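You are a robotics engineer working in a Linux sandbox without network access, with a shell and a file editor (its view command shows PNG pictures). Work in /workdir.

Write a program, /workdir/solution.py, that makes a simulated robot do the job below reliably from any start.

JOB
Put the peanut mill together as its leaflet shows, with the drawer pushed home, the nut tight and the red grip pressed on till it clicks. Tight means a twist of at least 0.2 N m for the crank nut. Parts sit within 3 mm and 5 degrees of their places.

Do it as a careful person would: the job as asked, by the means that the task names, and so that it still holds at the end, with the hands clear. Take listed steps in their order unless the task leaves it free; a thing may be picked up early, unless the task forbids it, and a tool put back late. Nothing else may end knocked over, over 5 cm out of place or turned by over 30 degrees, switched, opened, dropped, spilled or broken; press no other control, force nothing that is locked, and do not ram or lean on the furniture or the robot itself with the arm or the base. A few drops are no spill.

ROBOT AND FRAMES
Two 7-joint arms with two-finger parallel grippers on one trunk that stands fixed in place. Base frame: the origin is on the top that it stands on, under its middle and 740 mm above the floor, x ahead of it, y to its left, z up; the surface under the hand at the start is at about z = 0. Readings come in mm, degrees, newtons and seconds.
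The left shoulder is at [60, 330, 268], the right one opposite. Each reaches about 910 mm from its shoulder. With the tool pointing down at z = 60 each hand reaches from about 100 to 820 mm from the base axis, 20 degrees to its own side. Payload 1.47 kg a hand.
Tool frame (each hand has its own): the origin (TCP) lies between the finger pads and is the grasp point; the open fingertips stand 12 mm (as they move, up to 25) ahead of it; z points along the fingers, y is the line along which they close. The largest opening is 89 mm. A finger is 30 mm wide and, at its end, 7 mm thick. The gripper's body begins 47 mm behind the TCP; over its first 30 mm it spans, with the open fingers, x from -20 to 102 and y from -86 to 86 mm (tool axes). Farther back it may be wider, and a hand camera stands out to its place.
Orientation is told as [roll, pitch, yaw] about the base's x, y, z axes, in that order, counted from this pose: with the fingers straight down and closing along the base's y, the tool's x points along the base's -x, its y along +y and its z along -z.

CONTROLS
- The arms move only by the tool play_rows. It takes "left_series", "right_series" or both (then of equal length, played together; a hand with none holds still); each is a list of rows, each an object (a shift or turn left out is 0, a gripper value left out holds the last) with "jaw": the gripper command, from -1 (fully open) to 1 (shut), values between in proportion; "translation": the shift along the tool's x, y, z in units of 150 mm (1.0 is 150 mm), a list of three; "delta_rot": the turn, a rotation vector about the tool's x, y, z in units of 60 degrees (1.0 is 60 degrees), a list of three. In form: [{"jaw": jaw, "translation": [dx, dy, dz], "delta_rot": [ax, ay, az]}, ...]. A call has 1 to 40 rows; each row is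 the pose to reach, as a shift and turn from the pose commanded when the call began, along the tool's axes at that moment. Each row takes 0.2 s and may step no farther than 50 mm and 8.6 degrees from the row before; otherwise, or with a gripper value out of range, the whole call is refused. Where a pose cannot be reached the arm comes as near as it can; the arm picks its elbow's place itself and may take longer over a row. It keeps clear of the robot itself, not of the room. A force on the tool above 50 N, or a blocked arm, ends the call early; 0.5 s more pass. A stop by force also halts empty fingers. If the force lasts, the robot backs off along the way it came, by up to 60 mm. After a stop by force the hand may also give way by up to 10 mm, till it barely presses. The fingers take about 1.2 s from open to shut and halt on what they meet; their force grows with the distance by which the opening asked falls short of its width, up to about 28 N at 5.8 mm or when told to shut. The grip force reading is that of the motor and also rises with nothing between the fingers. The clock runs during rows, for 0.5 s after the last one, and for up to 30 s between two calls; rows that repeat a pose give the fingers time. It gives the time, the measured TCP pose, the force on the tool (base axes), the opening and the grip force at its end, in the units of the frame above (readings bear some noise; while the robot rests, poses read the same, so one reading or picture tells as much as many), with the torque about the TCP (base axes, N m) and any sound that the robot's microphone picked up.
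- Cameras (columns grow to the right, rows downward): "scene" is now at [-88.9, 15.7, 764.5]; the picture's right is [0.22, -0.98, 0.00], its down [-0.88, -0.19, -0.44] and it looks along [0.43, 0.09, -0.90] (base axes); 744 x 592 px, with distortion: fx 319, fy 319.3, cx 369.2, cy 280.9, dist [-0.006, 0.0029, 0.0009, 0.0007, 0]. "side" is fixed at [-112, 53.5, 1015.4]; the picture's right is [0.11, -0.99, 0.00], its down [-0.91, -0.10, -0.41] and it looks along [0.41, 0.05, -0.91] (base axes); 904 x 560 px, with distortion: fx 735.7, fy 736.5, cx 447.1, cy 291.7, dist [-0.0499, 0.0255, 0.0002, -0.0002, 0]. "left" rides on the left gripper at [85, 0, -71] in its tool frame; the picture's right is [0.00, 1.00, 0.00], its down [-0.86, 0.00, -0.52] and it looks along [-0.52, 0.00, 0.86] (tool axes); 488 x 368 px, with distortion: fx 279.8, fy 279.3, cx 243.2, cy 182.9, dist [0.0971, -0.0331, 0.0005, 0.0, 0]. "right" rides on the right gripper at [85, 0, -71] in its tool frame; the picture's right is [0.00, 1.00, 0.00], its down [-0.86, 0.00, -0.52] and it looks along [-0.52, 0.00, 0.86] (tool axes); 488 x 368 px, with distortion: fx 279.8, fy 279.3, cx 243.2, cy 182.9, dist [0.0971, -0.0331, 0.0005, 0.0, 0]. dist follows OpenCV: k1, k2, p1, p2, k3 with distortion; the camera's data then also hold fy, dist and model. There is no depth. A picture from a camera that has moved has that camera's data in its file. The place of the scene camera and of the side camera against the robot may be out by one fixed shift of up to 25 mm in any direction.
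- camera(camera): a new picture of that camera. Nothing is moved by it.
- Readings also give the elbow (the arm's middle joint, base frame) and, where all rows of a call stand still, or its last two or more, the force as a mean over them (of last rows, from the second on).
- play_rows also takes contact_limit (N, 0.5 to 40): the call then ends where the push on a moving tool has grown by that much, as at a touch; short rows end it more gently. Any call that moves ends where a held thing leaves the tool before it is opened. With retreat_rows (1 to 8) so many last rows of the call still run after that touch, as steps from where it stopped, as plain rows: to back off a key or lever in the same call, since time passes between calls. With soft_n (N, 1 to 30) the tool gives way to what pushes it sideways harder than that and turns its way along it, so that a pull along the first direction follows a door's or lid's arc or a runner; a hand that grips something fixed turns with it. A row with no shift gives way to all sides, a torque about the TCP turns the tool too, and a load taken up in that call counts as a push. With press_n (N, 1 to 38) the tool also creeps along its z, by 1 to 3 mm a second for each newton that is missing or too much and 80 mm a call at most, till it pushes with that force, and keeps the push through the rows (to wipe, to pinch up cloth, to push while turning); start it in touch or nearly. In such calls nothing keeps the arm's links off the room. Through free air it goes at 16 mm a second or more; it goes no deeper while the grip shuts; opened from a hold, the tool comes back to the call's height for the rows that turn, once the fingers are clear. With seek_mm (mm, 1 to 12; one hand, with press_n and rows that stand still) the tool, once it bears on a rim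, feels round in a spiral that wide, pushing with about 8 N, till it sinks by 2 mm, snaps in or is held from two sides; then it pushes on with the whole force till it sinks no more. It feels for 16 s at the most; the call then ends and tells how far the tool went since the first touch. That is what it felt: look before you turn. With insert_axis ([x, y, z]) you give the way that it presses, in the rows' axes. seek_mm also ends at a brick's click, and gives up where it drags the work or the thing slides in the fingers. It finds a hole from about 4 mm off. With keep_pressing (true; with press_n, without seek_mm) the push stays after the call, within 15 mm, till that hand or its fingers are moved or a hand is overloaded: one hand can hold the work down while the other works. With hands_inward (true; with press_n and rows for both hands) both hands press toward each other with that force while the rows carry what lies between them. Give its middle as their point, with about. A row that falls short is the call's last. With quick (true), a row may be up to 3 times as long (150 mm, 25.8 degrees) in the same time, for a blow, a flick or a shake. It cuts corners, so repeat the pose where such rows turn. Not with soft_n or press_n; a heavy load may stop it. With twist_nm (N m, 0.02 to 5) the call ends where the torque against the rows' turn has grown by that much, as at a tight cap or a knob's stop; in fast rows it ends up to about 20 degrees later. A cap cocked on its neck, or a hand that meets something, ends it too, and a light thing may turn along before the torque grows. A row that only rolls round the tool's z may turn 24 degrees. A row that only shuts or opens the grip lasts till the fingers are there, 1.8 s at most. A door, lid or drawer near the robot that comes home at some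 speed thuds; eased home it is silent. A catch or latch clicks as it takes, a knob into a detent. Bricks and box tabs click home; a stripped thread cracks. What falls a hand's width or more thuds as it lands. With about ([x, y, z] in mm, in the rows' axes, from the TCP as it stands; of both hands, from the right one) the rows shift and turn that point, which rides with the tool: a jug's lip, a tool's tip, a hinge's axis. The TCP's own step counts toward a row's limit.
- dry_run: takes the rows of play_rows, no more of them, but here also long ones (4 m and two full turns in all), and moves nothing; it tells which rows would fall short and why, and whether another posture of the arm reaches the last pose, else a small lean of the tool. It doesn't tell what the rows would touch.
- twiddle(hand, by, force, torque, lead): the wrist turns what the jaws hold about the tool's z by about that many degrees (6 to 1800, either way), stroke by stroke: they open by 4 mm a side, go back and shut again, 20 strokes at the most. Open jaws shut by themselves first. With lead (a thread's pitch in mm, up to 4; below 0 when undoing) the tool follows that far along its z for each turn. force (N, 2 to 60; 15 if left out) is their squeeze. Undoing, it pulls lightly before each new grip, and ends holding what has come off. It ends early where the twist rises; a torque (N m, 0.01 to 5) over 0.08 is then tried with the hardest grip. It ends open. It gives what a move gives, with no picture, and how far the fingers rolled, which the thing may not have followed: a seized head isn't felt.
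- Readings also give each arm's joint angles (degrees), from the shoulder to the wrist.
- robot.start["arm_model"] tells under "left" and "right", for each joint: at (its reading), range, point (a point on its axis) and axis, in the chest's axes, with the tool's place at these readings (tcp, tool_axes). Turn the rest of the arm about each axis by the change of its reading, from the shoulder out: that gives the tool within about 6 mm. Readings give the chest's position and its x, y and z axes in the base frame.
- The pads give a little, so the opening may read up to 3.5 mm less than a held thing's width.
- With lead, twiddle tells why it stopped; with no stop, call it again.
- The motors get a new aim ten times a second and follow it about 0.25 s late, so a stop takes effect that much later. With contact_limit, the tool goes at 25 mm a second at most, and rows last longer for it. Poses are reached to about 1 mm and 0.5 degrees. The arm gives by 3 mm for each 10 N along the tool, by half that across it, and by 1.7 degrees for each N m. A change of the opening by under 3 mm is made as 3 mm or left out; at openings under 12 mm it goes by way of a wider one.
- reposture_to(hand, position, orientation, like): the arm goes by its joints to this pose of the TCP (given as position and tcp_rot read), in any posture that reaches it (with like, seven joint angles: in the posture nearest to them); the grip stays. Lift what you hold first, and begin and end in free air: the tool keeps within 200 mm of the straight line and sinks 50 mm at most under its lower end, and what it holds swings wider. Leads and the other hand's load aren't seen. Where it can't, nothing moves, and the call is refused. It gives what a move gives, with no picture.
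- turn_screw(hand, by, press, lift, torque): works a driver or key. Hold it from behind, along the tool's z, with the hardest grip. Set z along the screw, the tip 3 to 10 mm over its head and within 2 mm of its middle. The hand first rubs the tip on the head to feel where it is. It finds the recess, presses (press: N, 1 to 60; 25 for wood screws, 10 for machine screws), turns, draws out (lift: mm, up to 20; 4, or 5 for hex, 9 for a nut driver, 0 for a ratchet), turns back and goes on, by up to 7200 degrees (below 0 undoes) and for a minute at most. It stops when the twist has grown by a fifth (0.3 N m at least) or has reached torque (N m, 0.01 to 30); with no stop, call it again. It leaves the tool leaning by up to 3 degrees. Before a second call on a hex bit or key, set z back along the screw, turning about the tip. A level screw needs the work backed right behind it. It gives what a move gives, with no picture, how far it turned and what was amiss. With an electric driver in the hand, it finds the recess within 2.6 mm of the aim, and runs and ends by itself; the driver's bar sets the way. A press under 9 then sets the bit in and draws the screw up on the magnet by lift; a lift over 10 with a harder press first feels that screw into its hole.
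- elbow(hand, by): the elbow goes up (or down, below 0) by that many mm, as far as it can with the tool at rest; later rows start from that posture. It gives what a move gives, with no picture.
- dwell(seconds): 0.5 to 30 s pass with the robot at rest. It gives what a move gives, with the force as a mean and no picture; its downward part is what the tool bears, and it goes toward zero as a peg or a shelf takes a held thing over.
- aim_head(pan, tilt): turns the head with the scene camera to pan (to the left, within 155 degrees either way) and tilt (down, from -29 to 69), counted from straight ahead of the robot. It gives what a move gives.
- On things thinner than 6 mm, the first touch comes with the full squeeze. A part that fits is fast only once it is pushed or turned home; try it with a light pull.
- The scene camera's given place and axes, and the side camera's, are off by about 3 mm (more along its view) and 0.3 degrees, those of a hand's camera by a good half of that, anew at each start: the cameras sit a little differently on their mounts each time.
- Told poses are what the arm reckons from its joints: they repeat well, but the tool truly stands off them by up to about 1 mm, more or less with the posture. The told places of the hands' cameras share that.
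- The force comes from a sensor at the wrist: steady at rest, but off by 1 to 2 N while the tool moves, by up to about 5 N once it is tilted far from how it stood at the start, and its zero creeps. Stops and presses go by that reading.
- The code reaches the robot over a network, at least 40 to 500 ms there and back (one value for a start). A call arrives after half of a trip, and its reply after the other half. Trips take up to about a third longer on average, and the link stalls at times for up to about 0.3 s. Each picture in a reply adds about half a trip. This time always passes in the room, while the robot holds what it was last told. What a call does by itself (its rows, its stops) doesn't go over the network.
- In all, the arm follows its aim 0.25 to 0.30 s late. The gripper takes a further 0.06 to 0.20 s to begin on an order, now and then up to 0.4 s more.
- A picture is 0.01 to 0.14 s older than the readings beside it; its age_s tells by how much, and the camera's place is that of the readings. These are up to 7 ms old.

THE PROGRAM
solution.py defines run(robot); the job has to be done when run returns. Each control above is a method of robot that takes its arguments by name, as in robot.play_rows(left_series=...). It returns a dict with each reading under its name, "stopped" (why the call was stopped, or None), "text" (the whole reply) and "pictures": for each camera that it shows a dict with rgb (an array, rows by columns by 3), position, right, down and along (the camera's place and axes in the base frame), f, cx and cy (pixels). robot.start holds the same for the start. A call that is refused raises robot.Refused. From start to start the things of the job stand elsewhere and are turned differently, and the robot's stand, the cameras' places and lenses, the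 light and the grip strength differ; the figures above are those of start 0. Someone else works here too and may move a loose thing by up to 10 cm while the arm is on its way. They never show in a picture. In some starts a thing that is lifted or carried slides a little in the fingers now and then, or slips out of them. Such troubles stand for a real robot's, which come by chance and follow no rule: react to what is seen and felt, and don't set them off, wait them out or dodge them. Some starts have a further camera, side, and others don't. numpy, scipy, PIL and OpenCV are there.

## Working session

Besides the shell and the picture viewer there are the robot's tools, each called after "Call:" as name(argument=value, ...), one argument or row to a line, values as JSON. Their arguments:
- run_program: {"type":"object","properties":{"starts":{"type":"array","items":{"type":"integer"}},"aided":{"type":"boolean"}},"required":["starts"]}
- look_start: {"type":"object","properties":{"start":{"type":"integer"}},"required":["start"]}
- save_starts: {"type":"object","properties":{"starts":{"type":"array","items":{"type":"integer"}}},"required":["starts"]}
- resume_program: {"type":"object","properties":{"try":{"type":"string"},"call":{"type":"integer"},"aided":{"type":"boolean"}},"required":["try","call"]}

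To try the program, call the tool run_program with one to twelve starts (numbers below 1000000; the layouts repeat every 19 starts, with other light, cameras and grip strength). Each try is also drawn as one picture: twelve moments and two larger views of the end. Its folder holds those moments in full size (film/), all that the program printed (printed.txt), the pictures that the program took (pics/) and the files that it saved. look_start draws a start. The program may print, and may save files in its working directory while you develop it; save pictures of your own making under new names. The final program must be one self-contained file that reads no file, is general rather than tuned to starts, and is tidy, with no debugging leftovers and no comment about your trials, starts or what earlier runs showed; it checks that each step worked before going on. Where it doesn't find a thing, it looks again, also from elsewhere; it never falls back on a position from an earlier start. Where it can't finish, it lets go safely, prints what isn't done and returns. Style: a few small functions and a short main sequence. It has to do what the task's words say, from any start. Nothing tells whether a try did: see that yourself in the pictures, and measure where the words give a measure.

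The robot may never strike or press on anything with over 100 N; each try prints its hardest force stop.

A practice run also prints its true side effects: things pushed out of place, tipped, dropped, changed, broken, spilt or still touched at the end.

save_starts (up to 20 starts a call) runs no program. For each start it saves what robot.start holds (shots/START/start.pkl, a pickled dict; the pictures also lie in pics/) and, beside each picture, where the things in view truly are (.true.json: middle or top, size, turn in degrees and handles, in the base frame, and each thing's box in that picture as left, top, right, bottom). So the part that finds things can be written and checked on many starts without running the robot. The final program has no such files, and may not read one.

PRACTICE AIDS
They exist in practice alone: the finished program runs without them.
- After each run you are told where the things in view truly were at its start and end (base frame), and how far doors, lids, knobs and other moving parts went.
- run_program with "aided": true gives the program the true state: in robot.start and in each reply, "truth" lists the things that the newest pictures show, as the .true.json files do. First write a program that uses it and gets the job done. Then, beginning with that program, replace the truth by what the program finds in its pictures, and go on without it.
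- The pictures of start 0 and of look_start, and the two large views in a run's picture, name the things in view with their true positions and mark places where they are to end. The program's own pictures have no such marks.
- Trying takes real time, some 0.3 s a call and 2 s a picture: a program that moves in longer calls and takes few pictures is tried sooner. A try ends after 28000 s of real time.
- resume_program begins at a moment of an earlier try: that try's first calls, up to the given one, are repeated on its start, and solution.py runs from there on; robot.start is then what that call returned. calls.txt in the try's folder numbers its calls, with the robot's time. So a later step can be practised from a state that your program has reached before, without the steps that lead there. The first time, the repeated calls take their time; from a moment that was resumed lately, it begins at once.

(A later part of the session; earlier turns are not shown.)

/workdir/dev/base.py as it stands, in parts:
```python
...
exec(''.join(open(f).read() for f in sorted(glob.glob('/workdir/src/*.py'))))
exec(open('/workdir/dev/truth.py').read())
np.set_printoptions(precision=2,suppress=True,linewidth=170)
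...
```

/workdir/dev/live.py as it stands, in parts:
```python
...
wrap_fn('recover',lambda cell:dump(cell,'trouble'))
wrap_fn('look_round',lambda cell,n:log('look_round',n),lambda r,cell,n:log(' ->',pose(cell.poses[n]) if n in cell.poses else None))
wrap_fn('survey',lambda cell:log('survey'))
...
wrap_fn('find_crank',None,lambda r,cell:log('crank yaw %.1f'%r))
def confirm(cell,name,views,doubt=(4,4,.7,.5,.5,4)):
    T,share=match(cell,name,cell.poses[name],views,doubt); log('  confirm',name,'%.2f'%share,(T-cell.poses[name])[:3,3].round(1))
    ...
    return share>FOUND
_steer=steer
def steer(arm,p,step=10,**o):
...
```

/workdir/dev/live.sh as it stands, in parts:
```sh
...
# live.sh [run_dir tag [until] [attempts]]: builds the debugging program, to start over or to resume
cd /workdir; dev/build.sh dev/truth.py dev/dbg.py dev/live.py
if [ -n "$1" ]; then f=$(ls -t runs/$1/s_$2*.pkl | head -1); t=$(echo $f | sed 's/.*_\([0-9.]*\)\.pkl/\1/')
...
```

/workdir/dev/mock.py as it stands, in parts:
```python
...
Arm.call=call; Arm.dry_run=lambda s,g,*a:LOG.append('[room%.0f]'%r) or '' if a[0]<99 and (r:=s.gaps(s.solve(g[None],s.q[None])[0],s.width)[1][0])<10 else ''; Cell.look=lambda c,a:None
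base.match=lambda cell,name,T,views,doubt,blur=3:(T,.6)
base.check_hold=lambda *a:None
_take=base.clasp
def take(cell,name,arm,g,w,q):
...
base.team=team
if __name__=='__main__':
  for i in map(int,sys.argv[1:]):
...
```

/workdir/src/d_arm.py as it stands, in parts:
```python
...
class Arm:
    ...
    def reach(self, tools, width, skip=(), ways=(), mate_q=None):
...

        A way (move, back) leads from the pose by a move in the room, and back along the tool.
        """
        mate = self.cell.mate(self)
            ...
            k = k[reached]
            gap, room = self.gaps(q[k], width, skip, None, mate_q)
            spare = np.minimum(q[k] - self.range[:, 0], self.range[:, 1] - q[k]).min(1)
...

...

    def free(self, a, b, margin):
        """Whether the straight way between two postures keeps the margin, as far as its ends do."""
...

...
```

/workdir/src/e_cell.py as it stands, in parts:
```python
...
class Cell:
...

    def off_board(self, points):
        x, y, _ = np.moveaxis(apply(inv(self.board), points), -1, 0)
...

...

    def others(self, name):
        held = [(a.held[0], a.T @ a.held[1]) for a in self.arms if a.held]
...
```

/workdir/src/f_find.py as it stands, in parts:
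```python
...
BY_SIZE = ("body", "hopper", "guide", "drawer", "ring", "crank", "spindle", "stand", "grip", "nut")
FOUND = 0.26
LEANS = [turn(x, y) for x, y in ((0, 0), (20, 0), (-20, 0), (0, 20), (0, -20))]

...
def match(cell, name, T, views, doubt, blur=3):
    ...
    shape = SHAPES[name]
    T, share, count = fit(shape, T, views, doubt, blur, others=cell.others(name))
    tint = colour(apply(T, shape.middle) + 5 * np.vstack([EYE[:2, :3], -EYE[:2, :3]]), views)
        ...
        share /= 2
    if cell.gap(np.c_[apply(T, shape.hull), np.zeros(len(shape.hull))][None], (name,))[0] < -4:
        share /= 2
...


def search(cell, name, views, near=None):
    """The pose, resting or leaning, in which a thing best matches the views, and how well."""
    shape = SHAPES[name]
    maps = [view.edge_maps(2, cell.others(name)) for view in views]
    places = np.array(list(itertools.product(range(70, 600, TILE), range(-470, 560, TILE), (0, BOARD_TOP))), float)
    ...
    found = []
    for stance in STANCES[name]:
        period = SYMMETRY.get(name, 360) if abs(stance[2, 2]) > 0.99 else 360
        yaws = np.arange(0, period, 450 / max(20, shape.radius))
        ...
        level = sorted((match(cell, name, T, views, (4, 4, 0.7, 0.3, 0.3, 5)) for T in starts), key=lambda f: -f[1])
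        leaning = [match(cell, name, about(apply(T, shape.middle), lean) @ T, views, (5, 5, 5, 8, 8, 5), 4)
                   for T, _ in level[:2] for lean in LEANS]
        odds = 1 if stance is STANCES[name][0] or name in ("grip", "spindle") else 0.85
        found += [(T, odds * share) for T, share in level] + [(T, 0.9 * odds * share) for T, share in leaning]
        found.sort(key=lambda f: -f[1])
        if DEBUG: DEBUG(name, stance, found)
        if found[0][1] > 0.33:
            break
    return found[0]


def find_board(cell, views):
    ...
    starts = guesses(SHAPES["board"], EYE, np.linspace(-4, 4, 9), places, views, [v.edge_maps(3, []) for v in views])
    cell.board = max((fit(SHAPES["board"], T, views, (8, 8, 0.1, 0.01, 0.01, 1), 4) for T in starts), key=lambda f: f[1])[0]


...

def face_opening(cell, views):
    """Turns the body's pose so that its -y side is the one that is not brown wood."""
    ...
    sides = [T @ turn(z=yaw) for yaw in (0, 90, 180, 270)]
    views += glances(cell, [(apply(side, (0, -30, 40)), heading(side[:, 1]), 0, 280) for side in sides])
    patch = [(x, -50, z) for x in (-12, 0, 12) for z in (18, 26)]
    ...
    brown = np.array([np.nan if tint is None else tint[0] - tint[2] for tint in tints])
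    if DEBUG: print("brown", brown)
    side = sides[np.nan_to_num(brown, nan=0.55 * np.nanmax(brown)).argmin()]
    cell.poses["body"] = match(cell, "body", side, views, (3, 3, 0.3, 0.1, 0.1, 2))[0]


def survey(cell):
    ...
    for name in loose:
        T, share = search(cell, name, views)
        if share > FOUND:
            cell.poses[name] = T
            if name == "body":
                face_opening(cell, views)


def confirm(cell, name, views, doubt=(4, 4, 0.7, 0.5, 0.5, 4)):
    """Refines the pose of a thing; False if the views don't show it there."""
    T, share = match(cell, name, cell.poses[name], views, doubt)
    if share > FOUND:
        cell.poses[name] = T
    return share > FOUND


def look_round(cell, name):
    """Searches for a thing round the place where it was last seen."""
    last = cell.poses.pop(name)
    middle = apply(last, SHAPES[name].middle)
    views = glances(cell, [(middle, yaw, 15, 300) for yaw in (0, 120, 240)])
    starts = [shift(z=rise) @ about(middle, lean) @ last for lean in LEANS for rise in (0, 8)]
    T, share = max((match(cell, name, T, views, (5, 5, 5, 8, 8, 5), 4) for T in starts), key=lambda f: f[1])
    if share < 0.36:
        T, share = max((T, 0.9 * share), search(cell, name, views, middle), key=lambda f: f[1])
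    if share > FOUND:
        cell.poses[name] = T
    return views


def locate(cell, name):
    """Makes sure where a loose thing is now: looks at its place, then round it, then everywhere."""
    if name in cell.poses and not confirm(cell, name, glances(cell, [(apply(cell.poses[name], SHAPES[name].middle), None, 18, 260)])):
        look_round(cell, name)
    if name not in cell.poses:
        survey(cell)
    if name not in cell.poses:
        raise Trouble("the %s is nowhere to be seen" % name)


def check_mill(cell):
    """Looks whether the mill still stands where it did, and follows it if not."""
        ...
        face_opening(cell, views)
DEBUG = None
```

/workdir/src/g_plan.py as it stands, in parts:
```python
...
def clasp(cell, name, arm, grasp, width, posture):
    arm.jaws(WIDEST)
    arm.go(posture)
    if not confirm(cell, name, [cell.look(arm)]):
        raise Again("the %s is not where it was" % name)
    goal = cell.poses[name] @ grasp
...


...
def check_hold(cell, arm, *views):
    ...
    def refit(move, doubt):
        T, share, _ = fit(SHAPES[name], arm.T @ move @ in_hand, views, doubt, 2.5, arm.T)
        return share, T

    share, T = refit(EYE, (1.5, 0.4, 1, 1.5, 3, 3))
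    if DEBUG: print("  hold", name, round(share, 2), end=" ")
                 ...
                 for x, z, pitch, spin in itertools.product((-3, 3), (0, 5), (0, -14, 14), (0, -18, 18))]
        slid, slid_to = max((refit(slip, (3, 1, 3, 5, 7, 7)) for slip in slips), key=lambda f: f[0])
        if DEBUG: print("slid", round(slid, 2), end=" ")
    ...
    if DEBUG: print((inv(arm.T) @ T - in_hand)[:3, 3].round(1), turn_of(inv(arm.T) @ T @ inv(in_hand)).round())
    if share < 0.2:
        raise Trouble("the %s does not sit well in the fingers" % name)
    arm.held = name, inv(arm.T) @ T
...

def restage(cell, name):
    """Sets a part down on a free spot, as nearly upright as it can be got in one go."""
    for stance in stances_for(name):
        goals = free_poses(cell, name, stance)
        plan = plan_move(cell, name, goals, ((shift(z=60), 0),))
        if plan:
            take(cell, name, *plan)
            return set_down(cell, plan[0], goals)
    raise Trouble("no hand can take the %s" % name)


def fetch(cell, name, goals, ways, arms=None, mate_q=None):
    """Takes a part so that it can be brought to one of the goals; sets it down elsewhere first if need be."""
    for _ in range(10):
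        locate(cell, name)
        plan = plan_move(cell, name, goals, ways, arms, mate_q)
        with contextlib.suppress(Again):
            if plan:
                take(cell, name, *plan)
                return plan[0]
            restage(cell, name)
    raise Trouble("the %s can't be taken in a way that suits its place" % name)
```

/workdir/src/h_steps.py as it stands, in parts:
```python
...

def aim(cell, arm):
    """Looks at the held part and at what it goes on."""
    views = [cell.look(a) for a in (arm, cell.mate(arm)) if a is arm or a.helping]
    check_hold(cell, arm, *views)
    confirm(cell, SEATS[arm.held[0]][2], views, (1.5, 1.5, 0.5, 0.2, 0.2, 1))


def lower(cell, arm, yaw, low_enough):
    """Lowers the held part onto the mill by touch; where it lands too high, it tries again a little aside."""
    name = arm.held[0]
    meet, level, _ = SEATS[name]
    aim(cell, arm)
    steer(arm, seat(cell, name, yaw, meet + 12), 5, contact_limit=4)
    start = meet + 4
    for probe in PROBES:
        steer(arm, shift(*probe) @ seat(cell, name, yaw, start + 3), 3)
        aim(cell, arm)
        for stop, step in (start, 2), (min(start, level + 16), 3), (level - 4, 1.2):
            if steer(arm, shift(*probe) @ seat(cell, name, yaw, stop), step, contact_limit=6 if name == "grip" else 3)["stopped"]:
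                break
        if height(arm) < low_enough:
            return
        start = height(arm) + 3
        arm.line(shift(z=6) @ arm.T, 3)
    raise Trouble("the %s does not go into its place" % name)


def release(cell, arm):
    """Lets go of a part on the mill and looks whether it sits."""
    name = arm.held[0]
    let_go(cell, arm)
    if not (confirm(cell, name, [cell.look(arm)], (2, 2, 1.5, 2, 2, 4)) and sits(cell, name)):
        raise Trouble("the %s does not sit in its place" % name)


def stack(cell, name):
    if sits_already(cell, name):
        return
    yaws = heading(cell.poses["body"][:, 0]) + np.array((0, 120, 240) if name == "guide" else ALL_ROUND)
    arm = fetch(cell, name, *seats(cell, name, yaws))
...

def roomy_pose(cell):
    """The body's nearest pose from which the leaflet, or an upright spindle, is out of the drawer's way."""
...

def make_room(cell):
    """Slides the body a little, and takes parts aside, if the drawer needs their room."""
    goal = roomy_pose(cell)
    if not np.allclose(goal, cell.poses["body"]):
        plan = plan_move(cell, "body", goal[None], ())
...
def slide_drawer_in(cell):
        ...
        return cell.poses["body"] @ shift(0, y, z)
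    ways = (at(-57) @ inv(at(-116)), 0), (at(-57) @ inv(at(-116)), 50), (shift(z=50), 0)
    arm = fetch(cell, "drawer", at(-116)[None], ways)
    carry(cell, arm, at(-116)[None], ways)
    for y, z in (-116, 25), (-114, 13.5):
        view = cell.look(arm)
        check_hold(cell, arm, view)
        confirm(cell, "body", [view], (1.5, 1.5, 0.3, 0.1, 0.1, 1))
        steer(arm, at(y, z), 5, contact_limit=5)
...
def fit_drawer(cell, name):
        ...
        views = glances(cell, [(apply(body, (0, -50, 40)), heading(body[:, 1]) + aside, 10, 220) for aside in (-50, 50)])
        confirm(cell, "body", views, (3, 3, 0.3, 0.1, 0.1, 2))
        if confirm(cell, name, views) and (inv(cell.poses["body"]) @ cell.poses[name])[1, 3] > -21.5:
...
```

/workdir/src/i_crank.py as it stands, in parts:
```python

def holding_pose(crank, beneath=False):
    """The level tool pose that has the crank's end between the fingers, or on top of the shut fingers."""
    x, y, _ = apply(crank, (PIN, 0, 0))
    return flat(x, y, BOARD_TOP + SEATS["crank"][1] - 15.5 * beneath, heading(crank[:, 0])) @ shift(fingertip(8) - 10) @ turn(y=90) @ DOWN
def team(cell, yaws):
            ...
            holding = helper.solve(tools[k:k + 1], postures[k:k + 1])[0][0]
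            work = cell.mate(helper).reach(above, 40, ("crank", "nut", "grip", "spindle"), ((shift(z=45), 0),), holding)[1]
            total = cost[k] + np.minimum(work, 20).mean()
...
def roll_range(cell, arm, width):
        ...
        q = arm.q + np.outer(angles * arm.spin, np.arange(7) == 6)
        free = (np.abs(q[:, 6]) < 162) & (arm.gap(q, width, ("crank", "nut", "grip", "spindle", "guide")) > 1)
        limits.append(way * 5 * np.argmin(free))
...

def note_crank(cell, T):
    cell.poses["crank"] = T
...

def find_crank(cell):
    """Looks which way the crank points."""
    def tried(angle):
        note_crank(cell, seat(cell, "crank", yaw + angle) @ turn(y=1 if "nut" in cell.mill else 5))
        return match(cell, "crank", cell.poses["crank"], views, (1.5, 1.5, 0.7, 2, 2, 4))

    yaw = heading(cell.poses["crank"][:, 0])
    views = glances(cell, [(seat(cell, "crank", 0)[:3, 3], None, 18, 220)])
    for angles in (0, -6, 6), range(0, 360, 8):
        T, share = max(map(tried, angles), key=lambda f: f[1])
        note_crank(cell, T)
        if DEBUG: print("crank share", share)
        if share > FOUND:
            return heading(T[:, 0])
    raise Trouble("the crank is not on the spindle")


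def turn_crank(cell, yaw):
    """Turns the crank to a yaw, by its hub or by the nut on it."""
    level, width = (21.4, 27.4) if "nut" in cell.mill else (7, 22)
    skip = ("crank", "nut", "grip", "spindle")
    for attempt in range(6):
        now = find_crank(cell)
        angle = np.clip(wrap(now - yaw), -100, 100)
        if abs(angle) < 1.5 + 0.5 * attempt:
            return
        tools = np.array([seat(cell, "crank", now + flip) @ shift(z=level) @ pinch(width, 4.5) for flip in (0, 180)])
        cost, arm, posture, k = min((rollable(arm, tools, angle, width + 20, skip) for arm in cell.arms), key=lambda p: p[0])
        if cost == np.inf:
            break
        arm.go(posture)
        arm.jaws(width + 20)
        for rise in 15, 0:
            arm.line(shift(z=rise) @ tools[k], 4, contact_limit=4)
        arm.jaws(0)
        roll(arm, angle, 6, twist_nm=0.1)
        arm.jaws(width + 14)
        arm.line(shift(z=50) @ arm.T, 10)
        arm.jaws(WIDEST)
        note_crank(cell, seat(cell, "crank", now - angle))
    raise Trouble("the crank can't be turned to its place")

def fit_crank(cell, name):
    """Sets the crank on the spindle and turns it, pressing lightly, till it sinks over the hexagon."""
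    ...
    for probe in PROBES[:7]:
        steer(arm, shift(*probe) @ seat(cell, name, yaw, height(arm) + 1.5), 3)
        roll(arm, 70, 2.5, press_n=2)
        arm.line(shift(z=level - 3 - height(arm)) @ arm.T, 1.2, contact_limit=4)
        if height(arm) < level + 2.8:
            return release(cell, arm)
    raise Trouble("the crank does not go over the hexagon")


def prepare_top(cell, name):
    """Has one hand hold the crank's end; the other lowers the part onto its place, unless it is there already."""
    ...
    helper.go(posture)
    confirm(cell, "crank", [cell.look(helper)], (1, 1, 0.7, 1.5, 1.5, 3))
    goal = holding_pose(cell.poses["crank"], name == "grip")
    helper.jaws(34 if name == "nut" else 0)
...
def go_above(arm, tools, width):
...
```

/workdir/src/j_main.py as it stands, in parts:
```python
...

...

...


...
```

View /workdir/v/m.jpg

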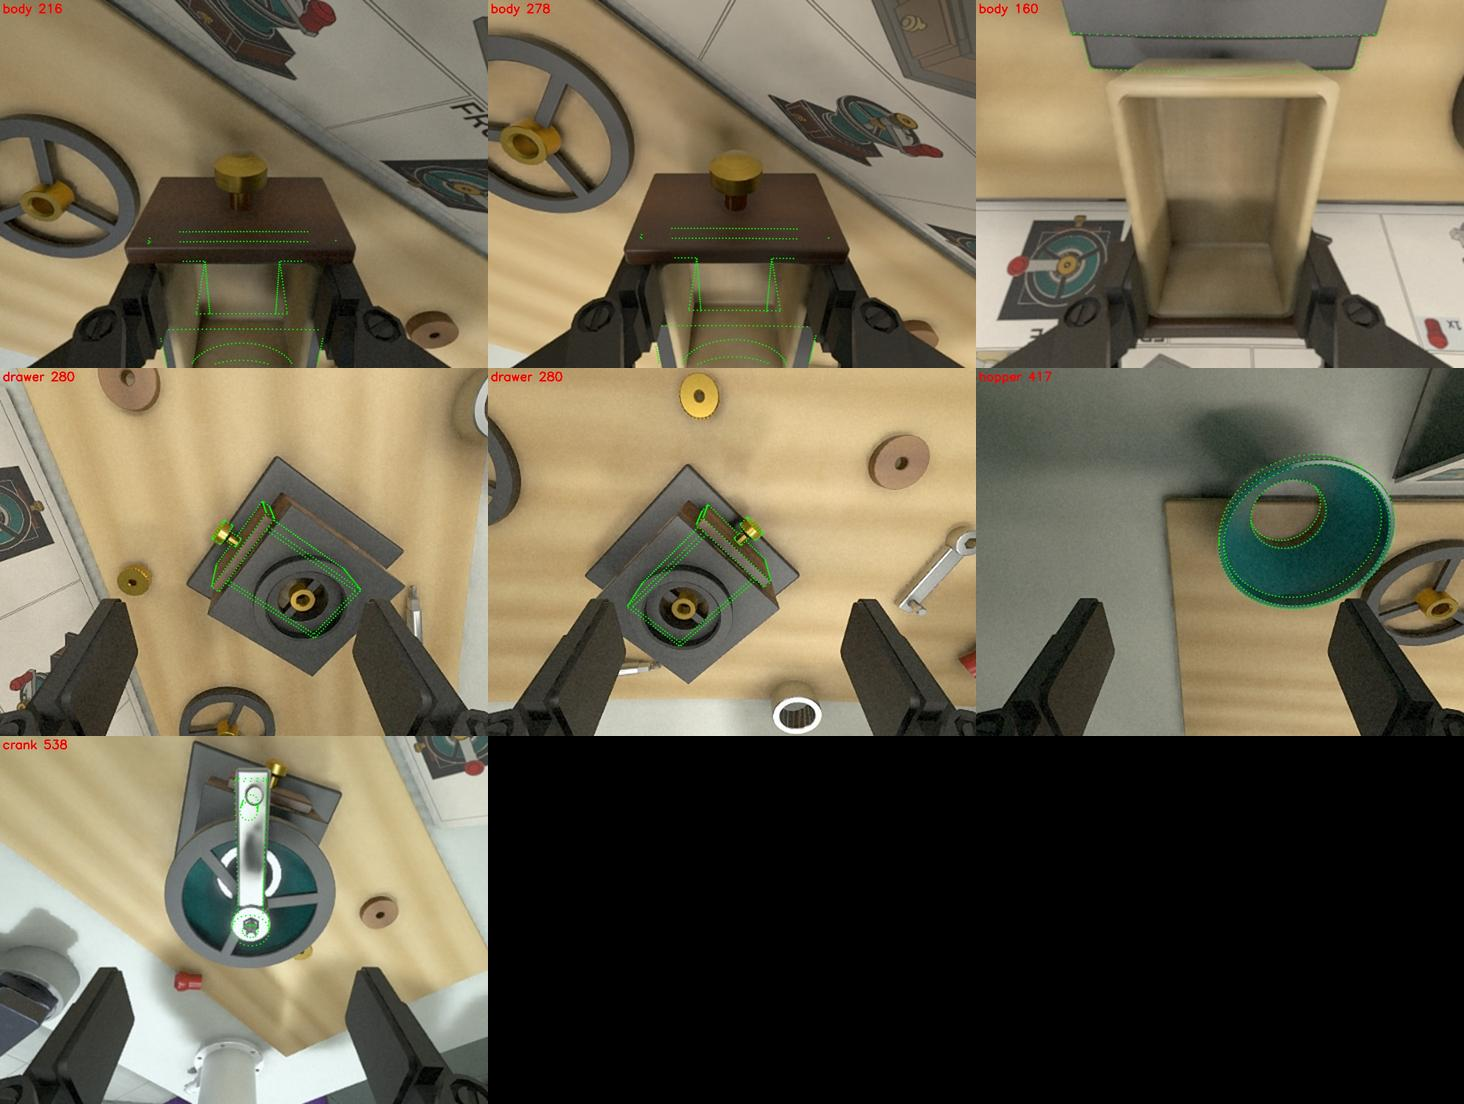

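```bash
cd /workdir; cat > /tmp/e.py <<'E'
import sys; sys.path.insert(0,'/workdir/dev')
from ed import *
sub('src/d_arm.py',
('''        A way (move, back) leads from the pose by a move in the room, and back along the tool.
''','''        A way (move, back) leads from the pose by a move in the room, and back along the tool; from 50 back, the fingers are open.
'''),
("gap, room = self.gaps(q[k], width, skip, None, mate_q)","gap, room = self.gaps(q[k], WIDEST if back >= 50 else width, skip, None, mate_q)"),
('''    def free(self, a, b, margin):''','''    def spread(self):
        """Opens the fingers fully if there is room for that."""
        if self.width < WIDEST - 3 and self.gaps(self.q, WIDEST)[0][0] > 0:
            self.jaws(WIDEST)

    def free(self, a, b, margin):'''))
sub('src/e_cell.py',
('''    def off_board(self, points):''','''    def note(self, name, T):
        """Notes the pose of a thing; what is mounted on it goes along."""
        riders = {"body": self.mill[1:], "crank": {"grip"} & set(self.mill)}.get(name, ())
        for rider in riders:
            self.poses[rider] = T @ inv(self.poses[name]) @ self.poses[rider]
        self.poses[name] = T

    def off_board(self, points):'''))
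sub('src/f_find.py',
("FOUND = 0.26\n",'''# How well a thing has to match: clearly, to be found at first sight, and where it is expected.
CLEAR, FOUND, LIKELY = 0.33, 0.26, 0.2
STANDING = (3, 3, 0.01, 0.01, 0.01, 2)
NUDGES = [flat(x, y, 0, yaw) for x, y, yaw in ((4, 0, 0), (-4, 0, 0), (0, 4, 0), (0, -4, 0), (0, 0, 6), (0, 0, -6))]
'''),
("def search(cell, name, views, near=None):",'''def best_of(matches):
    return max(matches, key=lambda found: found[1])


def settle(cell, name, T):
    """Takes out the small errors in height and tilt of a thing that lies on the board or the table."""
    shape = SHAPES[name]
    level = flat(*apply(T, shape.middle), heading(T[:, 0])) @ shift(*-shape.middle) if tilt_of(T) < 2.5 else T
    points = apply(level, shape.points)
    sunk = (BOARD_TOP * (cell.off_board(points) < 0) - points[:, 2]).max()
    return shift(z=sunk) @ level if abs(sunk) < 3.5 else T


def leaning(cell, name, T, views):
    """Matches of a part that leans from the pose; they count less where there is no edge to lean on."""
    middle = apply(T, SHAPES[name].middle)
    odds = 0.9 if abs(cell.off_board(middle)) < SHAPES[name].radius + 5 else 0.7
    found = [match(cell, name, about(middle, lean) @ T, views, (5, 5, 5, 8, 8, 5), 4) for lean in LEANS]
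    return [(T, odds * share) for T, share in found]


def search(cell, name, views, near=None):'''),
("    for stance in STANCES[name]:\n        period","    for stance in STANCES[name] + [turn(y=22)]:\n        period"),
('''        leaning = [match(cell, name, about(apply(T, shape.middle), lean) @ T, views, (5, 5, 5, 8, 8, 5), 4)
                   for T, _ in level[:2] for lean in LEANS]
        odds = 1 if stance is STANCES[name][0] or name in ("grip", "spindle") else 0.85
        found += [(T, odds * share) for T, share in level] + [(T, 0.9 * odds * share) for T, share in leaning]
        found.sort(key=lambda f: -f[1])
        if DEBUG: DEBUG(name, stance, found)
        if found[0][1] > 0.33:
            break
    return found[0]
''','''        odds = 1 if stance is STANCES[name][0] or name in ("grip", "spindle") else 0.85
        found += [(T, odds * share) for T, share in level + [f for T, _ in level[:2] for f in leaning(cell, name, T, views)]]
        if best_of(found)[1] > CLEAR:
            break
    return best_of(found)
'''),
('''cell.board = max((fit(SHAPES["board"], T, views, (8, 8, 0.1, 0.01, 0.01, 1), 4) for T in starts), key=lambda f: f[1])[0]''',
 '''cell.board = best_of(fit(SHAPES["board"], T, views, (8, 8, 0.01, 0.01, 0.01, 1), 4) for T in starts)[0]'''),
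('''    if DEBUG: print("brown", brown)
    side = sides[np.nan_to_num(brown, nan=0.55 * np.nanmax(brown)).argmin()]
    cell.poses["body"] = match(cell, "body", side, views, (3, 3, 0.3, 0.1, 0.1, 2))[0]
''','''    side = sides[np.nan_to_num(brown, nan=0.55 * np.nanmax(brown)).argmin()]
    cell.poses["body"] = match(cell, "body", flat(*side[:2, 3], BOARD_TOP, heading(side[:, 0])), views, STANDING)[0]
'''))
between('src/f_find.py','        T, share = search(cell, name, views)\n','DEBUG = None','''        T, share = search(cell, name, views)
        cell.poses[name] = settle(cell, name, T)
        if share < FOUND:
            views += look_round(cell, name)
        if name == "body" and name in cell.poses:
            face_opening(cell, views)


def confirm(cell, name, views, doubt=(4, 4, 0.7, 0.5, 0.5, 4), least=LIKELY):
    """Refines the pose of a thing; False if the views don't show it there."""
    last = cell.poses[name]
    T, share = match(cell, name, last, views, doubt)
    if share < CLEAR:
        middle = apply(last, SHAPES[name].middle)
        nudged = best_of(match(cell, name, about(middle, nudge) @ last, views, doubt) for nudge in NUDGES)
        if nudged[1] > max(FOUND, share + 0.07):
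            T, share = nudged
    if DEBUG: DEBUG(cell, name, views, T, share)
    if share > LIKELY:
        cell.note(name, settle(cell, name, T))
    return share > least


def look_round(cell, name):
    """Searches for a thing round the place where it was last seen."""
    last = cell.poses[name]
    middle = apply(last, SHAPES[name].middle)
    views = glances(cell, [(middle, yaw, 15, 300) for yaw in (0, 120, 240)])
    del cell.poses[name]
    T, share = best_of(leaning(cell, name, last, views) + leaning(cell, name, shift(z=8) @ last, views))
    if share < CLEAR:
        T, share = best_of([(T, share), search(cell, name, views, middle)])
    if share > LIKELY:
        cell.poses[name] = settle(cell, name, T)
    return views


def locate(cell, name):
    """Makes sure where a loose thing is now: looks at its place, then round it, then everywhere."""
    if name in cell.poses:
        views = glances(cell, [(apply(cell.poses[name], SHAPES[name].middle), None, 18, 260)])
        if not confirm(cell, name, views, least=FOUND):
            look_round(cell, name)
    if name not in cell.poses:
        survey(cell)
    if name not in cell.poses:
        raise Trouble("the %s is nowhere to be seen" % name)


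def check_mill(cell):
    """Looks whether the mill still stands where it did, and follows it if not."""
    if confirm(cell, "body", glances(cell, [(apply(cell.poses["body"], (0, 0, 50)), None, 18, 300)]), STANDING, FOUND):
        return
    last = cell.poses["body"]
    mounted = {name: cell.poses.pop(name) for name in cell.mill[1:]}
    views = look_round(cell, "body")
    found = cell.poses.get("body")
    cell.poses.update(mounted, body=last)
    if found is None:
        raise Trouble("the body is not where it was")
    yaw = heading(last[:, 0])
    cell.note("body", flat(*found[:2, 3], BOARD_TOP, yaw + wrap(heading(found[:, 0]) - yaw, 90)))
    if "drawer" not in cell.mill:
        face_opening(cell, views)
DEBUG = None''')
E
cat dev/ed.py; python /tmp/e.py; tail -5 src/f_find.py
```

```text
def sub(p,*pairs):
    p='/workdir/'+p; s=open(p).read()
    for a,b in pairs:
        assert s.count(a)==1,(p,a,s.count(a))
        s=s.replace(a,b)
    open(p,'w').write(s)
def between(p,a,b,new):
    p='/workdir/'+p; s=open(p).read(); i=s.index(a); j=s.index(b,i) if b else len(s); open(p,'w').write(s[:i]+new+s[j:])
    yaw = heading(last[:, 0])
    cell.note("body", flat(*found[:2, 3], BOARD_TOP, yaw + wrap(heading(found[:, 0]) - yaw, 90)))
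    if "drawer" not in cell.mill:
        face_opening(cell, views)
DEBUG = NoneDEBUG = None
```

```bash
cd /workdir; cat > /tmp/e.py <<'E'
import sys; sys.path.insert(0,'/workdir/dev')
from ed import *
between('src/e_cell.py','    def note(self, name, T):','    def off_board','''    def riders(self, name, T):
        """The poses of the parts that are mounted on a thing, if that is at T."""
        names = {"body": self.mill[1:], "crank": {"grip"} & set(self.mill)}.get(name, ())
        return {rider: T @ inv(self.poses[name]) @ self.poses[rider] for rider in names}

    def note(self, name, T):
        self.poses.update({**self.riders(name, T), name: T})

''')
between('src/e_cell.py','    def others(self, name):',None,'''    def others(self, name, T):
        """The shapes and poses of all other things, if the named one is at T."""
        held = {a.held[0]: a.T @ a.held[1] for a in self.arms if a.held}
        return [(SHAPES[n], at) for n, at in {**self.poses, **held, **self.riders(name, T)}.items() if n != name]
''')
sub('src/f_find.py',
("others=cell.others(name))","others=cell.others(name, T))"),
("np.zeros(len(shape.hull))][None], (name,))[0] < -4","np.zeros(len(shape.hull))][None], (name, *cell.riders(name, T)))[0] < -4"),
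("view.edge_maps(2, cell.others(name))","view.edge_maps(2, cell.others(name, shift(z=1e4)))"),
("def face_opening(cell, views):","def face_opening(cell, views=()):"),
("    views += glances(cell, [(apply(side, (0, -30, 40)), heading(side[:, 1]), 0, 280) for side in sides])",
 "    views = [*views, *glances(cell, [(apply(side, (0, -30, 40)), heading(side[:, 1]), 0, 280) for side in sides])]"),
('''        if share < FOUND:
            views += look_round(cell, name)
        if name == "body" and name in cell.poses:
''','''        if share < FOUND and not look_round(cell, name):
            del cell.poses[name]
        elif name == "body":
'''),
('''    """Searches for a thing round the place where it was last seen."""''','''    """Searches for a thing round the place where it was last seen; False if it isn't there."""'''),
("    del cell.poses[name]\n    T, share = best_of(leaning","    T, share = best_of(leaning"),
('''        cell.poses[name] = settle(cell, name, T)
    return views
''','''        cell.note(name, settle(cell, name, T))
    return share > LIKELY
'''),
('''        if not confirm(cell, name, views, least=FOUND):
            look_round(cell, name)
''','''        if not confirm(cell, name, views, least=FOUND) and not look_round(cell, name):
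            del cell.poses[name]
'''))
between('src/f_find.py','    last = cell.poses["body"]\n    mounted',None,'''    yaw = heading(cell.poses["body"][:, 0])
    if not look_round(cell, "body"):
        raise Trouble("the body is not where it was")
    T = cell.poses["body"]
    cell.note("body", flat(*T[:2, 3], BOARD_TOP, yaw + wrap(heading(T[:, 0]) - yaw, 90)))
    if "drawer" not in cell.mill:
        face_opening(cell)
DEBUG = None
''')
sub('src/g_plan.py',
('''    arm.jaws(WIDEST)
    arm.go(posture)
    if not confirm''','''    arm.go(posture)
    arm.spread()
    if not confirm'''),
('''    arm.jaws(WIDEST)
    arm.helping, arm.trail = False, []''','''    arm.spread()
    arm.helping, arm.trail = False, []'''),
("max((refit(slip, (3, 1, 3, 5, 7, 7)) for slip in slips), key=lambda f: f[0])","best_of(refit(slip, (3, 1, 3, 5, 7, 7)) for slip in slips)"),
("        slid, slid_to = best_of","        slid_to, slid = best_of"),
("        T, share, _ = fit(SHAPES[name], arm.T @ move @ in_hand, views, doubt, 2.5, arm.T)\n        return share, T\n","        return fit(SHAPES[name], arm.T @ move @ in_hand, views, doubt, 2.5, arm.T)[:2]\n"),
("    share, T = refit(EYE,","    T, share = refit(EYE,"),
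("    if share < 0.2:\n        raise Trouble(\"the %s does not sit well","    if share < LIKELY:\n        raise Trouble(\"the %s does not sit well"),
)
between('src/g_plan.py','def restage(cell, name):',None,'''def restage(cell, name):
    """Sets a part down on a free spot, as nearly upright as it can be got in one go; False if no hand can take it."""
    for stance in stances_for(name):
        goals = free_poses(cell, name, stance)
        plan = plan_move(cell, name, goals, ((shift(z=60), 0),))
        if plan:
            take(cell, name, *plan)
            set_down(cell, plan[0], goals)
            return True
    return False


def clear_round(cell, name, pose):
    """Takes aside the nearest loose part that may keep the hand from the named one at that pose; False if there is none."""
    hull = apply(pose, SHAPES[name].hull)
    gaps = {n: SHAPES[n].gap(apply(inv(T), hull)).min() for n, T in cell.poses.items() if n in SEATS and n not in (name, *cell.mill)}
    for other in sorted((n for n in gaps if gaps[n] < 80), key=gaps.get):
        locate(cell, other)
        if restage(cell, other):
            return True
    return False


def fetch(cell, name, goals, ways, arms=None, mate_q=None):
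    """Takes a part so that it can be brought to one of the goals; first moves it, or what is in the way, if need be."""
    for attempt in range(8):
        locate(cell, name)
        plan = plan_move(cell, name, goals, ways, arms, mate_q)
        with contextlib.suppress(Again):
            if plan:
                take(cell, name, *plan)
                return plan[0]
            if attempt % 2 and clear_round(cell, name, goals[0]):
                continue
            if not restage(cell, name) and not clear_round(cell, name, cell.poses[name]):
                break
    raise Trouble("no hand can take the %s in a way that suits its place" % name)
''')
between('src/h_steps.py','def aim(cell, arm):','def release','''def aim(cell, arm):
    """Looks at the held part and at what it goes on."""
    views = [cell.look(a) for a in (arm, cell.mate(arm)) if a is arm or a.helping]
    check_hold(cell, arm, *views)
    if not (confirm(cell, SEATS[arm.held[0]][2], views, (1.5, 1.5, 0.5, 0.2, 0.2, 1), 0.13)
            or not cell.mate(arm).helping and confirm(cell, "body", views, STANDING, 0.13)):
        raise Trouble("the mill is not where it was")


def sink(arm):
    """Goes straight down to a firm touch, again as long as the part sinks."""
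    level, before = SEATS[arm.held[0]][1], np.inf
    while level - 1 < height(arm) < before - 1.5:
        before = height(arm)
        arm.line(shift(z=level - 6 - before) @ arm.T, 1.2, contact_limit=6)


def lower(cell, arm, yaw, low_enough):
    """Lowers the held part onto the mill by touch; where it lands too high, it tries again a little aside."""
    name = arm.held[0]
    meet, level, _ = SEATS[name]
    aim(cell, arm)
    steer(arm, seat(cell, name, yaw, meet + 12), 5, contact_limit=4)
    start = meet + 4
    for probe in PROBES:
        steer(arm, shift(*probe) @ seat(cell, name, yaw, start + 3), 3)
        aim(cell, arm)
        for stop, step in (start, 2), (min(start, level + 16), 3), (level - 6, 1.2):
            if steer(arm, shift(*probe) @ seat(cell, name, yaw, stop), step, contact_limit=6 if name == "grip" else 3)["stopped"]:
                break
        sink(arm)
        if level - 5 < height(arm) < low_enough:
            return
        start = max(height(arm), level) + 3
        arm.line(shift(z=start + 3 - height(arm)) @ arm.T, 3)
    raise Trouble("the %s does not go into its place" % name)


''')
between('src/h_steps.py','def roomy_pose(cell):','def make_room','''def runway(body):
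    """The drawer's pose before the opening, and the ways into it and up."""
    start, end = body @ shift(0, -116, 13.5), body @ shift(0, -57, 13.5)
    return start[None], ((end @ inv(start), 0), (end @ inv(start), 50), (shift(z=50), 0))


def suits_drawer(cell, body):
    """Whether the room, the arms and an upright spindle let the drawer into the body if that stood so."""
    start, ways = runway(body)
    points = apply(shift(z=20) @ start[0], SHAPES["drawer"].hull)
    if cell.gap(np.c_[points, np.zeros(len(points))][None], cell.poses)[0] < (9 if body is cell.poses["body"] else 19):
        return False
    if "spindle" in in_runway(cell, body) and tilt_of(cell.poses["spindle"]) < 20:
        return False
    width, grasps, _ = grasps_of("drawer")[0]
    return any(arm.reach(start @ grasps, width + 14, cell.poses, ((EYE, 50), *ways))[1].min() < 6 for arm in cell.arms)


def roomy_pose(cell):
    """The nearest pose to which the body can slide, and where it suits the drawer."""
    body = cell.poses["body"]
    if suits_drawer(cell, body):
        return body
    others = np.vstack([apply(T, SHAPES[name].hull) for name, T in cell.poses.items() if name != "body"])
    moves = sorted(itertools.product(range(-90, 91, 10), range(-90, 91, 10), range(-96, 97, 8)),
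                   key=lambda m: (np.hypot(*m[:2]) / 42) ** 4 + (m[2] / 25) ** 4)
    for move in np.array(moves[1:], float):
        way = [shift(*share * move[:2]) @ body @ turn(z=share * move[2]) for share in (0.3, 0.65, 1)]
        if (cell.off_board(apply(way[-1], SHAPES["body"].hull)).max() < 0
                and all(SHAPES["body"].gap(apply(inv(T), others)).min() > 6 for T in way) and suits_drawer(cell, way[-1])):
            return way[-1]
    return body


''')
sub('src/h_steps.py',
('    if not np.allclose(goal, cell.poses["body"]):','    if goal is not cell.poses["body"]:'),
('''            with contextlib.suppress(Again):
                restage(cell, name)
''','''            with contextlib.suppress(Again):
                if not restage(cell, name) and not clear_round(cell, name, cell.poses[name]):
                    raise Trouble("no hand can take the %s out of the drawer's way" % name)
'''),
('''    ways = (at(-57) @ inv(at(-116)), 0), (at(-57) @ inv(at(-116)), 50), (shift(z=50), 0)
    arm = fetch(cell, "drawer", at(-116)[None], ways)
    carry(cell, arm, at(-116)[None], ways)
''','''    arm = fetch(cell, "drawer", *runway(cell.poses["body"]))
    carry(cell, arm, *runway(cell.poses["body"]))
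'''),
('confirm(cell, "body", [view], (1.5, 1.5, 0.3, 0.1, 0.1, 1))','confirm(cell, "body", [view], np.array(STANDING) / 3)'),
("    arm.jaws(WIDEST)\n    return short","    arm.spread()\n    return short"),
('confirm(cell, "body", views, (3, 3, 0.3, 0.1, 0.1, 2))','confirm(cell, "body", views, STANDING)'),
)
between('src/i_crank.py','def note_crank(cell, T):','def fit_crank','''def find_crank(cell):
    """Looks which way the crank points."""
    yaw, droop = heading(cell.poses["crank"][:, 0]), turn(y=1 if "nut" in cell.mill else 5)
    views = glances(cell, [(seat(cell, "crank", 0)[:3, 3], None, 18, 220)])
    for angles in (0, -6, 6), range(0, 360, 8):
        T, share = best_of(match(cell, "crank", seat(cell, "crank", yaw + a) @ droop, views, (2, 2, 0.7, 2, 2, 4)) for a in angles)
        if DEBUG: print("crank share", share)
        if share > FOUND:
            cell.note("crank", T)
            return heading(T[:, 0])
    raise Trouble("the crank is not on the spindle")


def on_axis(cell, yaw, level):
    return flat(*cell.poses["body"][:2, 3], BOARD_TOP + level, yaw)


def twirl(cell, angle, sides=(0, 180)):
    """Takes the crank's hub, or the nut on it, with the tool on the mill's axis, and turns it clockwise."""
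    level, width = (NUT_HOME + 9, 27.4) if "nut" in cell.mill else (SEATS["crank"][1] + 7, 22)
    yaw = heading(cell.poses["crank"][:, 0])
    tools = np.array([on_axis(cell, yaw + side, level) @ pinch(width, 4.5) for side in sides])
    cost, arm, posture, k = min((rollable(arm, tools, angle, width + 20, TOP) for arm in cell.arms), key=lambda plan: plan[0])
    if cost == np.inf:
        raise Trouble("no hand can turn the crank")
    arm.go(posture)
    confirm(cell, "body", [cell.look(arm)], np.array(STANDING) / 2)
    arm.jaws(width + 20)
    for rise in 15, 0:
        arm.line(on_axis(cell, yaw + sides[k], level + rise) @ pinch(width, 4.5), 4, contact_limit=4)
    arm.jaws(0)
    roll(arm, angle, 6, twist_nm=0.1)
    withdraw(arm)
    cell.note("crank", seat(cell, "crank", yaw - angle))


def turn_crank(cell, yaw):
    for attempt in range(6):
        angle = np.clip(wrap(find_crank(cell) - yaw), -100, 100)
        if abs(angle) < 1.5 + 0.5 * attempt:
            return
        twirl(cell, angle)
    raise Trouble("the crank can't be turned to its place")


''')
sub('src/i_crank.py',
('''

def holding_pose(''','''

# ---------------------------------------------------------------- the crank, its nut and its grip

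TOP = ("crank", "nut", "grip", "spindle")


def holding_pose('''),
('reach(above, 40, ("crank", "nut", "grip", "spindle"),','reach(above, 40, TOP,'),
('("crank", "nut", "grip", "spindle", "guide")','(*TOP, "guide")'),
('arm.reach(tools, width, ("crank", "nut", "grip", "spindle"),','arm.reach(tools, width, TOP,'),
('''        steer(arm, shift(*probe) @ seat(cell, name, yaw, height(arm) + 1.5), 3)
        roll(arm, 70, 2.5, press_n=2)
        arm.line(shift(z=level - 3 - height(arm)) @ arm.T, 1.2, contact_limit=4)
        if height(arm) < level + 2.8:
            return release(cell, arm)
''','''        if height(arm) < level + 2.8:
            return release(cell, arm)
        steer(arm, shift(*probe) @ seat(cell, name, yaw, height(arm) + 1.5), 3)
        roll(arm, 70, 2.5, press_n=2)
        sink(arm)
'''),
('''    confirm(cell, "crank", [cell.look(helper)], (1, 1, 0.7, 1.5, 1.5, 3))
''','''    if not confirm(cell, "crank", [cell.look(helper)], (1, 1, 0.7, 1.5, 1.5, 3)):
        raise Trouble("the crank is not where it was")
'''),
('''arm.line(flat(*cell.poses["body"][:2, 3], cell.poses["nut"][2, 3] + 10, heading(-arm.T[:, 0])) @ pinch(27.4, 4.5), 3)''',
 '''arm.line(on_axis(cell, heading(-arm.T[:, 0]), cell.poses["nut"][2, 3] - BOARD_TOP + 10) @ pinch(27.4, 4.5), 3)'''),
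)
sub('src/j_main.py',
("level, zero, steps = helper.T, worker.force[2], np.zeros(2)","level, zero = helper.T, worker.force[2]"),
("        steps += step\n",""),
('''    """Leaves the crank pointing as in the leaflet."""
    turn_crank(cell, heading(cell.poses["body"][:, 0]))
''','''    """Leaves the crank pointing as in the leaflet, and the spindle in the middle of its play."""
    turn_crank(cell, heading(cell.poses["body"][:, 0]))
    for sides in (0, 180), (90, 270):
        twirl(cell, 0, sides)
'''),
("        arm.jaws(WIDEST)\n","        arm.spread()\n"))
between('dev/live.py','def confirm(cell,name','_steer=steer','''def DEBUG(cell,name,views,T,share):
    log('  confirm',name,'%.2f'%share,(T-cell.poses[name])[:3,3].round(1))
    if share<.27:
        for v in views: overlay(v,[(SHAPES[name],T)],'%s %.0f'%(name,CLOCK[0]))
wrap_fn('sink',None,lambda r,arm:log('  sunk h %.1f'%height(arm),arm.force.round(1)))
wrap_fn('clear_round',lambda cell,n,p:log('clear_round',n))
''')
sub('dev/live.py',("lambda r,cell,n:log(' ->',pose(cell.poses[n]) if n in cell.poses else None)","lambda r,cell,n:log(' ->',r,pose(cell.poses[n]))"))
sub('dev/mock.py',("base.match=lambda cell,name,T,views,doubt,blur=3:(T,.6)","base.match=lambda cell,name,T,views,doubt,blur=3:(T,.6)\n_low=base.sink\nbase.sink=lambda arm:arm.line(shift(z=SEATS[arm.held[0]][1]-height(arm))@arm.T)"))
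E
python /tmp/e.py; dev/live.sh; cd dev; export OMP_NUM_THREADS=1; (python mock.py 0 1 2 3 4 5 6 7 8 9 > /tmp/m1.txt 2>&1 &) ; python mock.py 10 11 12 13 14 15 16 17 18 > /tmp/m2.txt 2>&1; sleep 30; cat /tmp/m1.txt /tmp/m2.txt | cut -c1-330
```

```text
0 rin:l0/0 >(228,-83) dra:r0/0 rin:l0/0 spi:r7/90 hop:l0/0 gui:l0/0 team300r cra:l0/0 teamNone team300r team-60r nut:l0/0 team-60r gri:l60/90 [room5] >(296,-159) gri:l7/75 27
1 gri:l8/90 >(231,-74) dra:r0/0 rin:l15/15 spi:l0/0 hop:l0/0 gui:l0/0 team290r cra:l0/0 teamNone team290r team-70r nut:l0/0 team-70r gri:l7/75 27
2 dra:r0/0 rin:l30/30 >(310,120) rin:l0/0 spi:l0/0 hop:l0/0 gui:l0/0 team300r cra:l0/0 teamNone team300r team-60r nut:l0/0 team-60r gri:l7/75 30
3 dra:r0/0 rin:l0/0 spi:l0/0 hop:l0/0 gui:l0/0 team60l cra:l0/0 teamNone team60l team60l nut:r0/0 team60l gri:r30/30 24
4 body+30mm16 bod:l0/0 FAIL no hand can take the drawer in a way that suits its place in ['fit_drawer', 'slide_drawer_in', 'fetch'] 2
5 dra:r0/0 [room5] rin:l0/0 spi:l0/0 hop:l0/0 gui:l0/0 team300r cra:l0/0 teamNone team300r team-60r nut:l0/0 team-60r gri:l7/75 21
6 body+14mm0 bod:l0/0 dra:r0/0 rin:l0/0 spi:l0/0 hop:l0/0 gui:l0/0 team60l cra:l0/0 teamNone team60l team60l nut:r0/0 team60l gri:r8/90 [room-7] 27
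7 dra:r0/0 rin:l0/0 spi:l0/0 hop:l0/0 gui:l0/0 team300r cra:r0/0 teamNone team60l team60l nut:r0/0 team60l gri:l8/90 >(287,-127) gri:r7/75 31
8 dra:r0/0 rin:r18/0 spi:r7/90 hop:l15/15 gui:l0/0 team290r cra:r0/0 teamNone team70l team70l nut:r0/0 team70l gri:r37/45 24
9 dra:l0/0 rin:l0/0 spi:r0/0 hop:l0/0 gui:l0/0 team300r cra:r0/0 teamNone team60l team60l nut:r0/0 team60l gri:r37/114 >(325,-159) gri:r7/75 27
10 rin:r0/0 >(350,-150) dra:r0/0 rin:l0/0 spi:l0/0 [room10] hop:l0/0 gui:l0/0 team300r cra:l0/0 teamNone team300r team-60r nut:l0/0 team-60r gri:l22/60 25
11 dra:r0/0 rin:r0/0 spi:r0/0 hop:l0/0 gui:l0/0 team300r cra:l0/0 teamNone team300r team-60r nut:l30/30 team-60r gri:l22/60 23
12 dra:l0/0 rin:l8/15 spi:l0/0 hop:l0/0 gui:l0/0 team60l cra:r0/0 teamNone team60l team60l nut:r0/0 team60l gri:r7/75 24
13 dra:l0/0 >(461,-0) dra:l0/0 >(310,-1) dra:l0/0 >(461,-0) dra:l0/0 >(310,-1) dra:l0/0 >(461,-0) dra:l0/0 >(310,-1) dra:l0/0 >(461,-0) dra:l0/0 >(310,-1) FAIL no hand can take the drawer in a way that suits its place in ['fit_drawer', 'slide_drawer_in', 'fetch'] 12
14 dra:l0/0 rin:l0/0 spi:r0/0 hop:l0/0 gui:l0/0 team290r cra:l0/0 teamNone team290r team-70r nut:l0/0 team-70r gri:l52/30 25
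15 dra:r0/0 rin:l0/0 spi:r0/0 hop:r0/0 gui:l0/0 team290r cra:r0/0 teamNone team140r team140r nut:l0/0 team140r FAIL the right arm finds no way in ['fit_grip', 'prepare_top', 'fetch', 'plan_move', 'may_reach', 'park', 'travel'] 42
16 gri:r8/90 >(236,-71) dra:r0/0 rin:l29/15 spi:l0/0 hop:l0/0 gui:r15/15 team300r cra:r0/0 teamNone team300r team-60r nut:l0/0 team-60r gri:l7/75 35
17 body+30mm8 bod:l0/0 dra:r0/0 rin:l15/15 spi:l0/0 hop:l0/0 gui:l0/0 team300r cra:l0/0 teamNone team300r team-60r nut:l0/0 [room10] team-60r gri:l7/75 29
18 dra:r0/0 rin:l15/15 spi:l0/0 hop:l0/0 gui:l0/0 team300r cra:l0/0 teamNone team300r team-60r nut:l15/15 team-60r gri:l22/60 26
```

```bash
cd /workdir; cat > /tmp/e.py <<'E'
import sys; sys.path.insert(0,'/workdir/dev')
from ed import *
between('src/h_steps.py','def suits_drawer','def roomy_pose','''def suits_drawer(cell, body, margin):
    """Whether the room, the arms and an upright spindle let the drawer into the body if that stood so."""
    if "spindle" in in_runway(cell, body) and tilt_of(cell.poses["spindle"]) < 20:
        return False
    start, ways = runway(body)
    points = apply(shift(z=20) @ start[0], SHAPES["drawer"].hull)
    width, grasps, _ = grasps_of("drawer")[0]
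    poses, cell.poses = cell.poses, {"body": body}
    suits = (cell.gap(np.c_[points, np.zeros(len(points))][None], ("body",))[0] > margin
             and any(place_costs(cell, arm, "drawer", start @ grasps, width, ways)[1].min() < 7 for arm in cell.arms))
    cell.poses = poses
    return suits


''')
sub('src/h_steps.py',("if suits_drawer(cell, body):","if suits_drawer(cell, body, 9):"),("suits_drawer(cell, way[-1]))","suits_drawer(cell, way[-1], 19))"))
E
python /tmp/e.py; cd dev; export OMP_NUM_THREADS=1; cat > /tmp/a.py <<'E'
import sys; sys.path.insert(0,'/workdir/dev')
from mock import *
import base
tr=Arm.travel
def t2(self,goal):
    try: tr(self,goal)
    except Trouble:
        print('from',self.q.round(),self.width,self.gaps(self.q,self.width),'to',goal.round(),self.gaps(goal,self.width),'mate',self.cell.mate(self).q.round(),self.T[:3,3].round(),self.T[:3,2].round(1),pose(self.cell.poses['body'])); raise
Arm.travel=t2
sys.argv=['',15]; exec(open('mock.py').read().split("if __name__=='__main__':")[1].replace('\n  ','\n'))
E
(python mock.py 13 6 17 > /tmp/m1.txt &); python /tmp/a.py | cut -c1-400; sleep 45; cat /tmp/m1.txt
```

```text
from [ 81.  35.   1. 113. -62. 107. 152.] 88.8 (array([60.46]), array([38.24])) to [-45. -20.   0. 145.   0.  55. 120.] (array([99.]), array([96.47])) mate [49. 18. -1. 89.  0. 73. 24.] [334.  -6. 159.] [ 0.8 -0.6  0. ] [437. -92.  12.] tilt 0.0 yaw 8.0
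from [ 81.  35.   1. 113. -62. 107. 152.] 88.8 (array([60.46]), array([38.24])) to [-45. -20.   0. 145.   0.  55. 120.] (array([99.]), array([96.47])) mate [49. 18. -1. 89.  0. 73. 24.] [334.  -6. 159.] [ 0.8 -0.6  0. ] [437. -92.  12.] tilt 0.0 yaw 8.0
from [ 81.  35.   1. 113. -62. 107. 152.] 88.8 (array([60.46]), array([38.24])) to [-45. -20.   0. 145.   0.  55. 120.] (array([99.]), array([96.47])) mate [49. 18. -1. 89.  0. 73. 24.] [334.  -6. 159.] [ 0.8 -0.6  0. ] [437. -92.  12.] tilt 0.0 yaw 8.0
from [ 81.  35.   1. 113. -62. 107. 152.] 88.8 (array([60.46]), array([38.24])) to [-45. -20.   0. 145.   0.  55. 120.] (array([99.]), array([96.47])) mate [49. 18. -1. 89.  0. 73. 24.] [334.  -6. 159.] [ 0.8 -0.6  0. ] [437. -92.  12.] tilt 0.0 yaw 8.0
15 dra:r0/0 rin:l0/0 spi:r0/0 hop:r0/0 gui:l0/0 team290r cra:r0/0 teamNone team140r team140r nut:l0/0 team140r FAIL the right arm finds no way in ['fit_grip', 'prepare_top', 'fetch', 'plan_move', 'may_reach', 'park', 't2', 'travel'] 43
13 body+50mm24 bod:l0/0 dra:r0/0 rin:l0/0 spi:l0/0 hop:l15/15 gui:l0/0 team60l cra:r0/0 teamNone team60l team60l nut:r0/0 team60l gri:r7/75 27
6 body+14mm0 bod:l0/0 dra:r0/0 rin:l0/0 spi:l0/0 hop:l0/0 gui:l0/0 team60l cra:l0/0 teamNone team60l team60l nut:r0/0 team60l gri:r8/90 [room-7] 25
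17 body+30mm8 bod:l0/0 dra:r0/0 rin:l15/15 spi:l0/0 hop:l0/0 gui:l0/0 team300r cra:l0/0 teamNone team300r team-60r nut:l0/0 [room10] team-60r gri:l7/75 26
```

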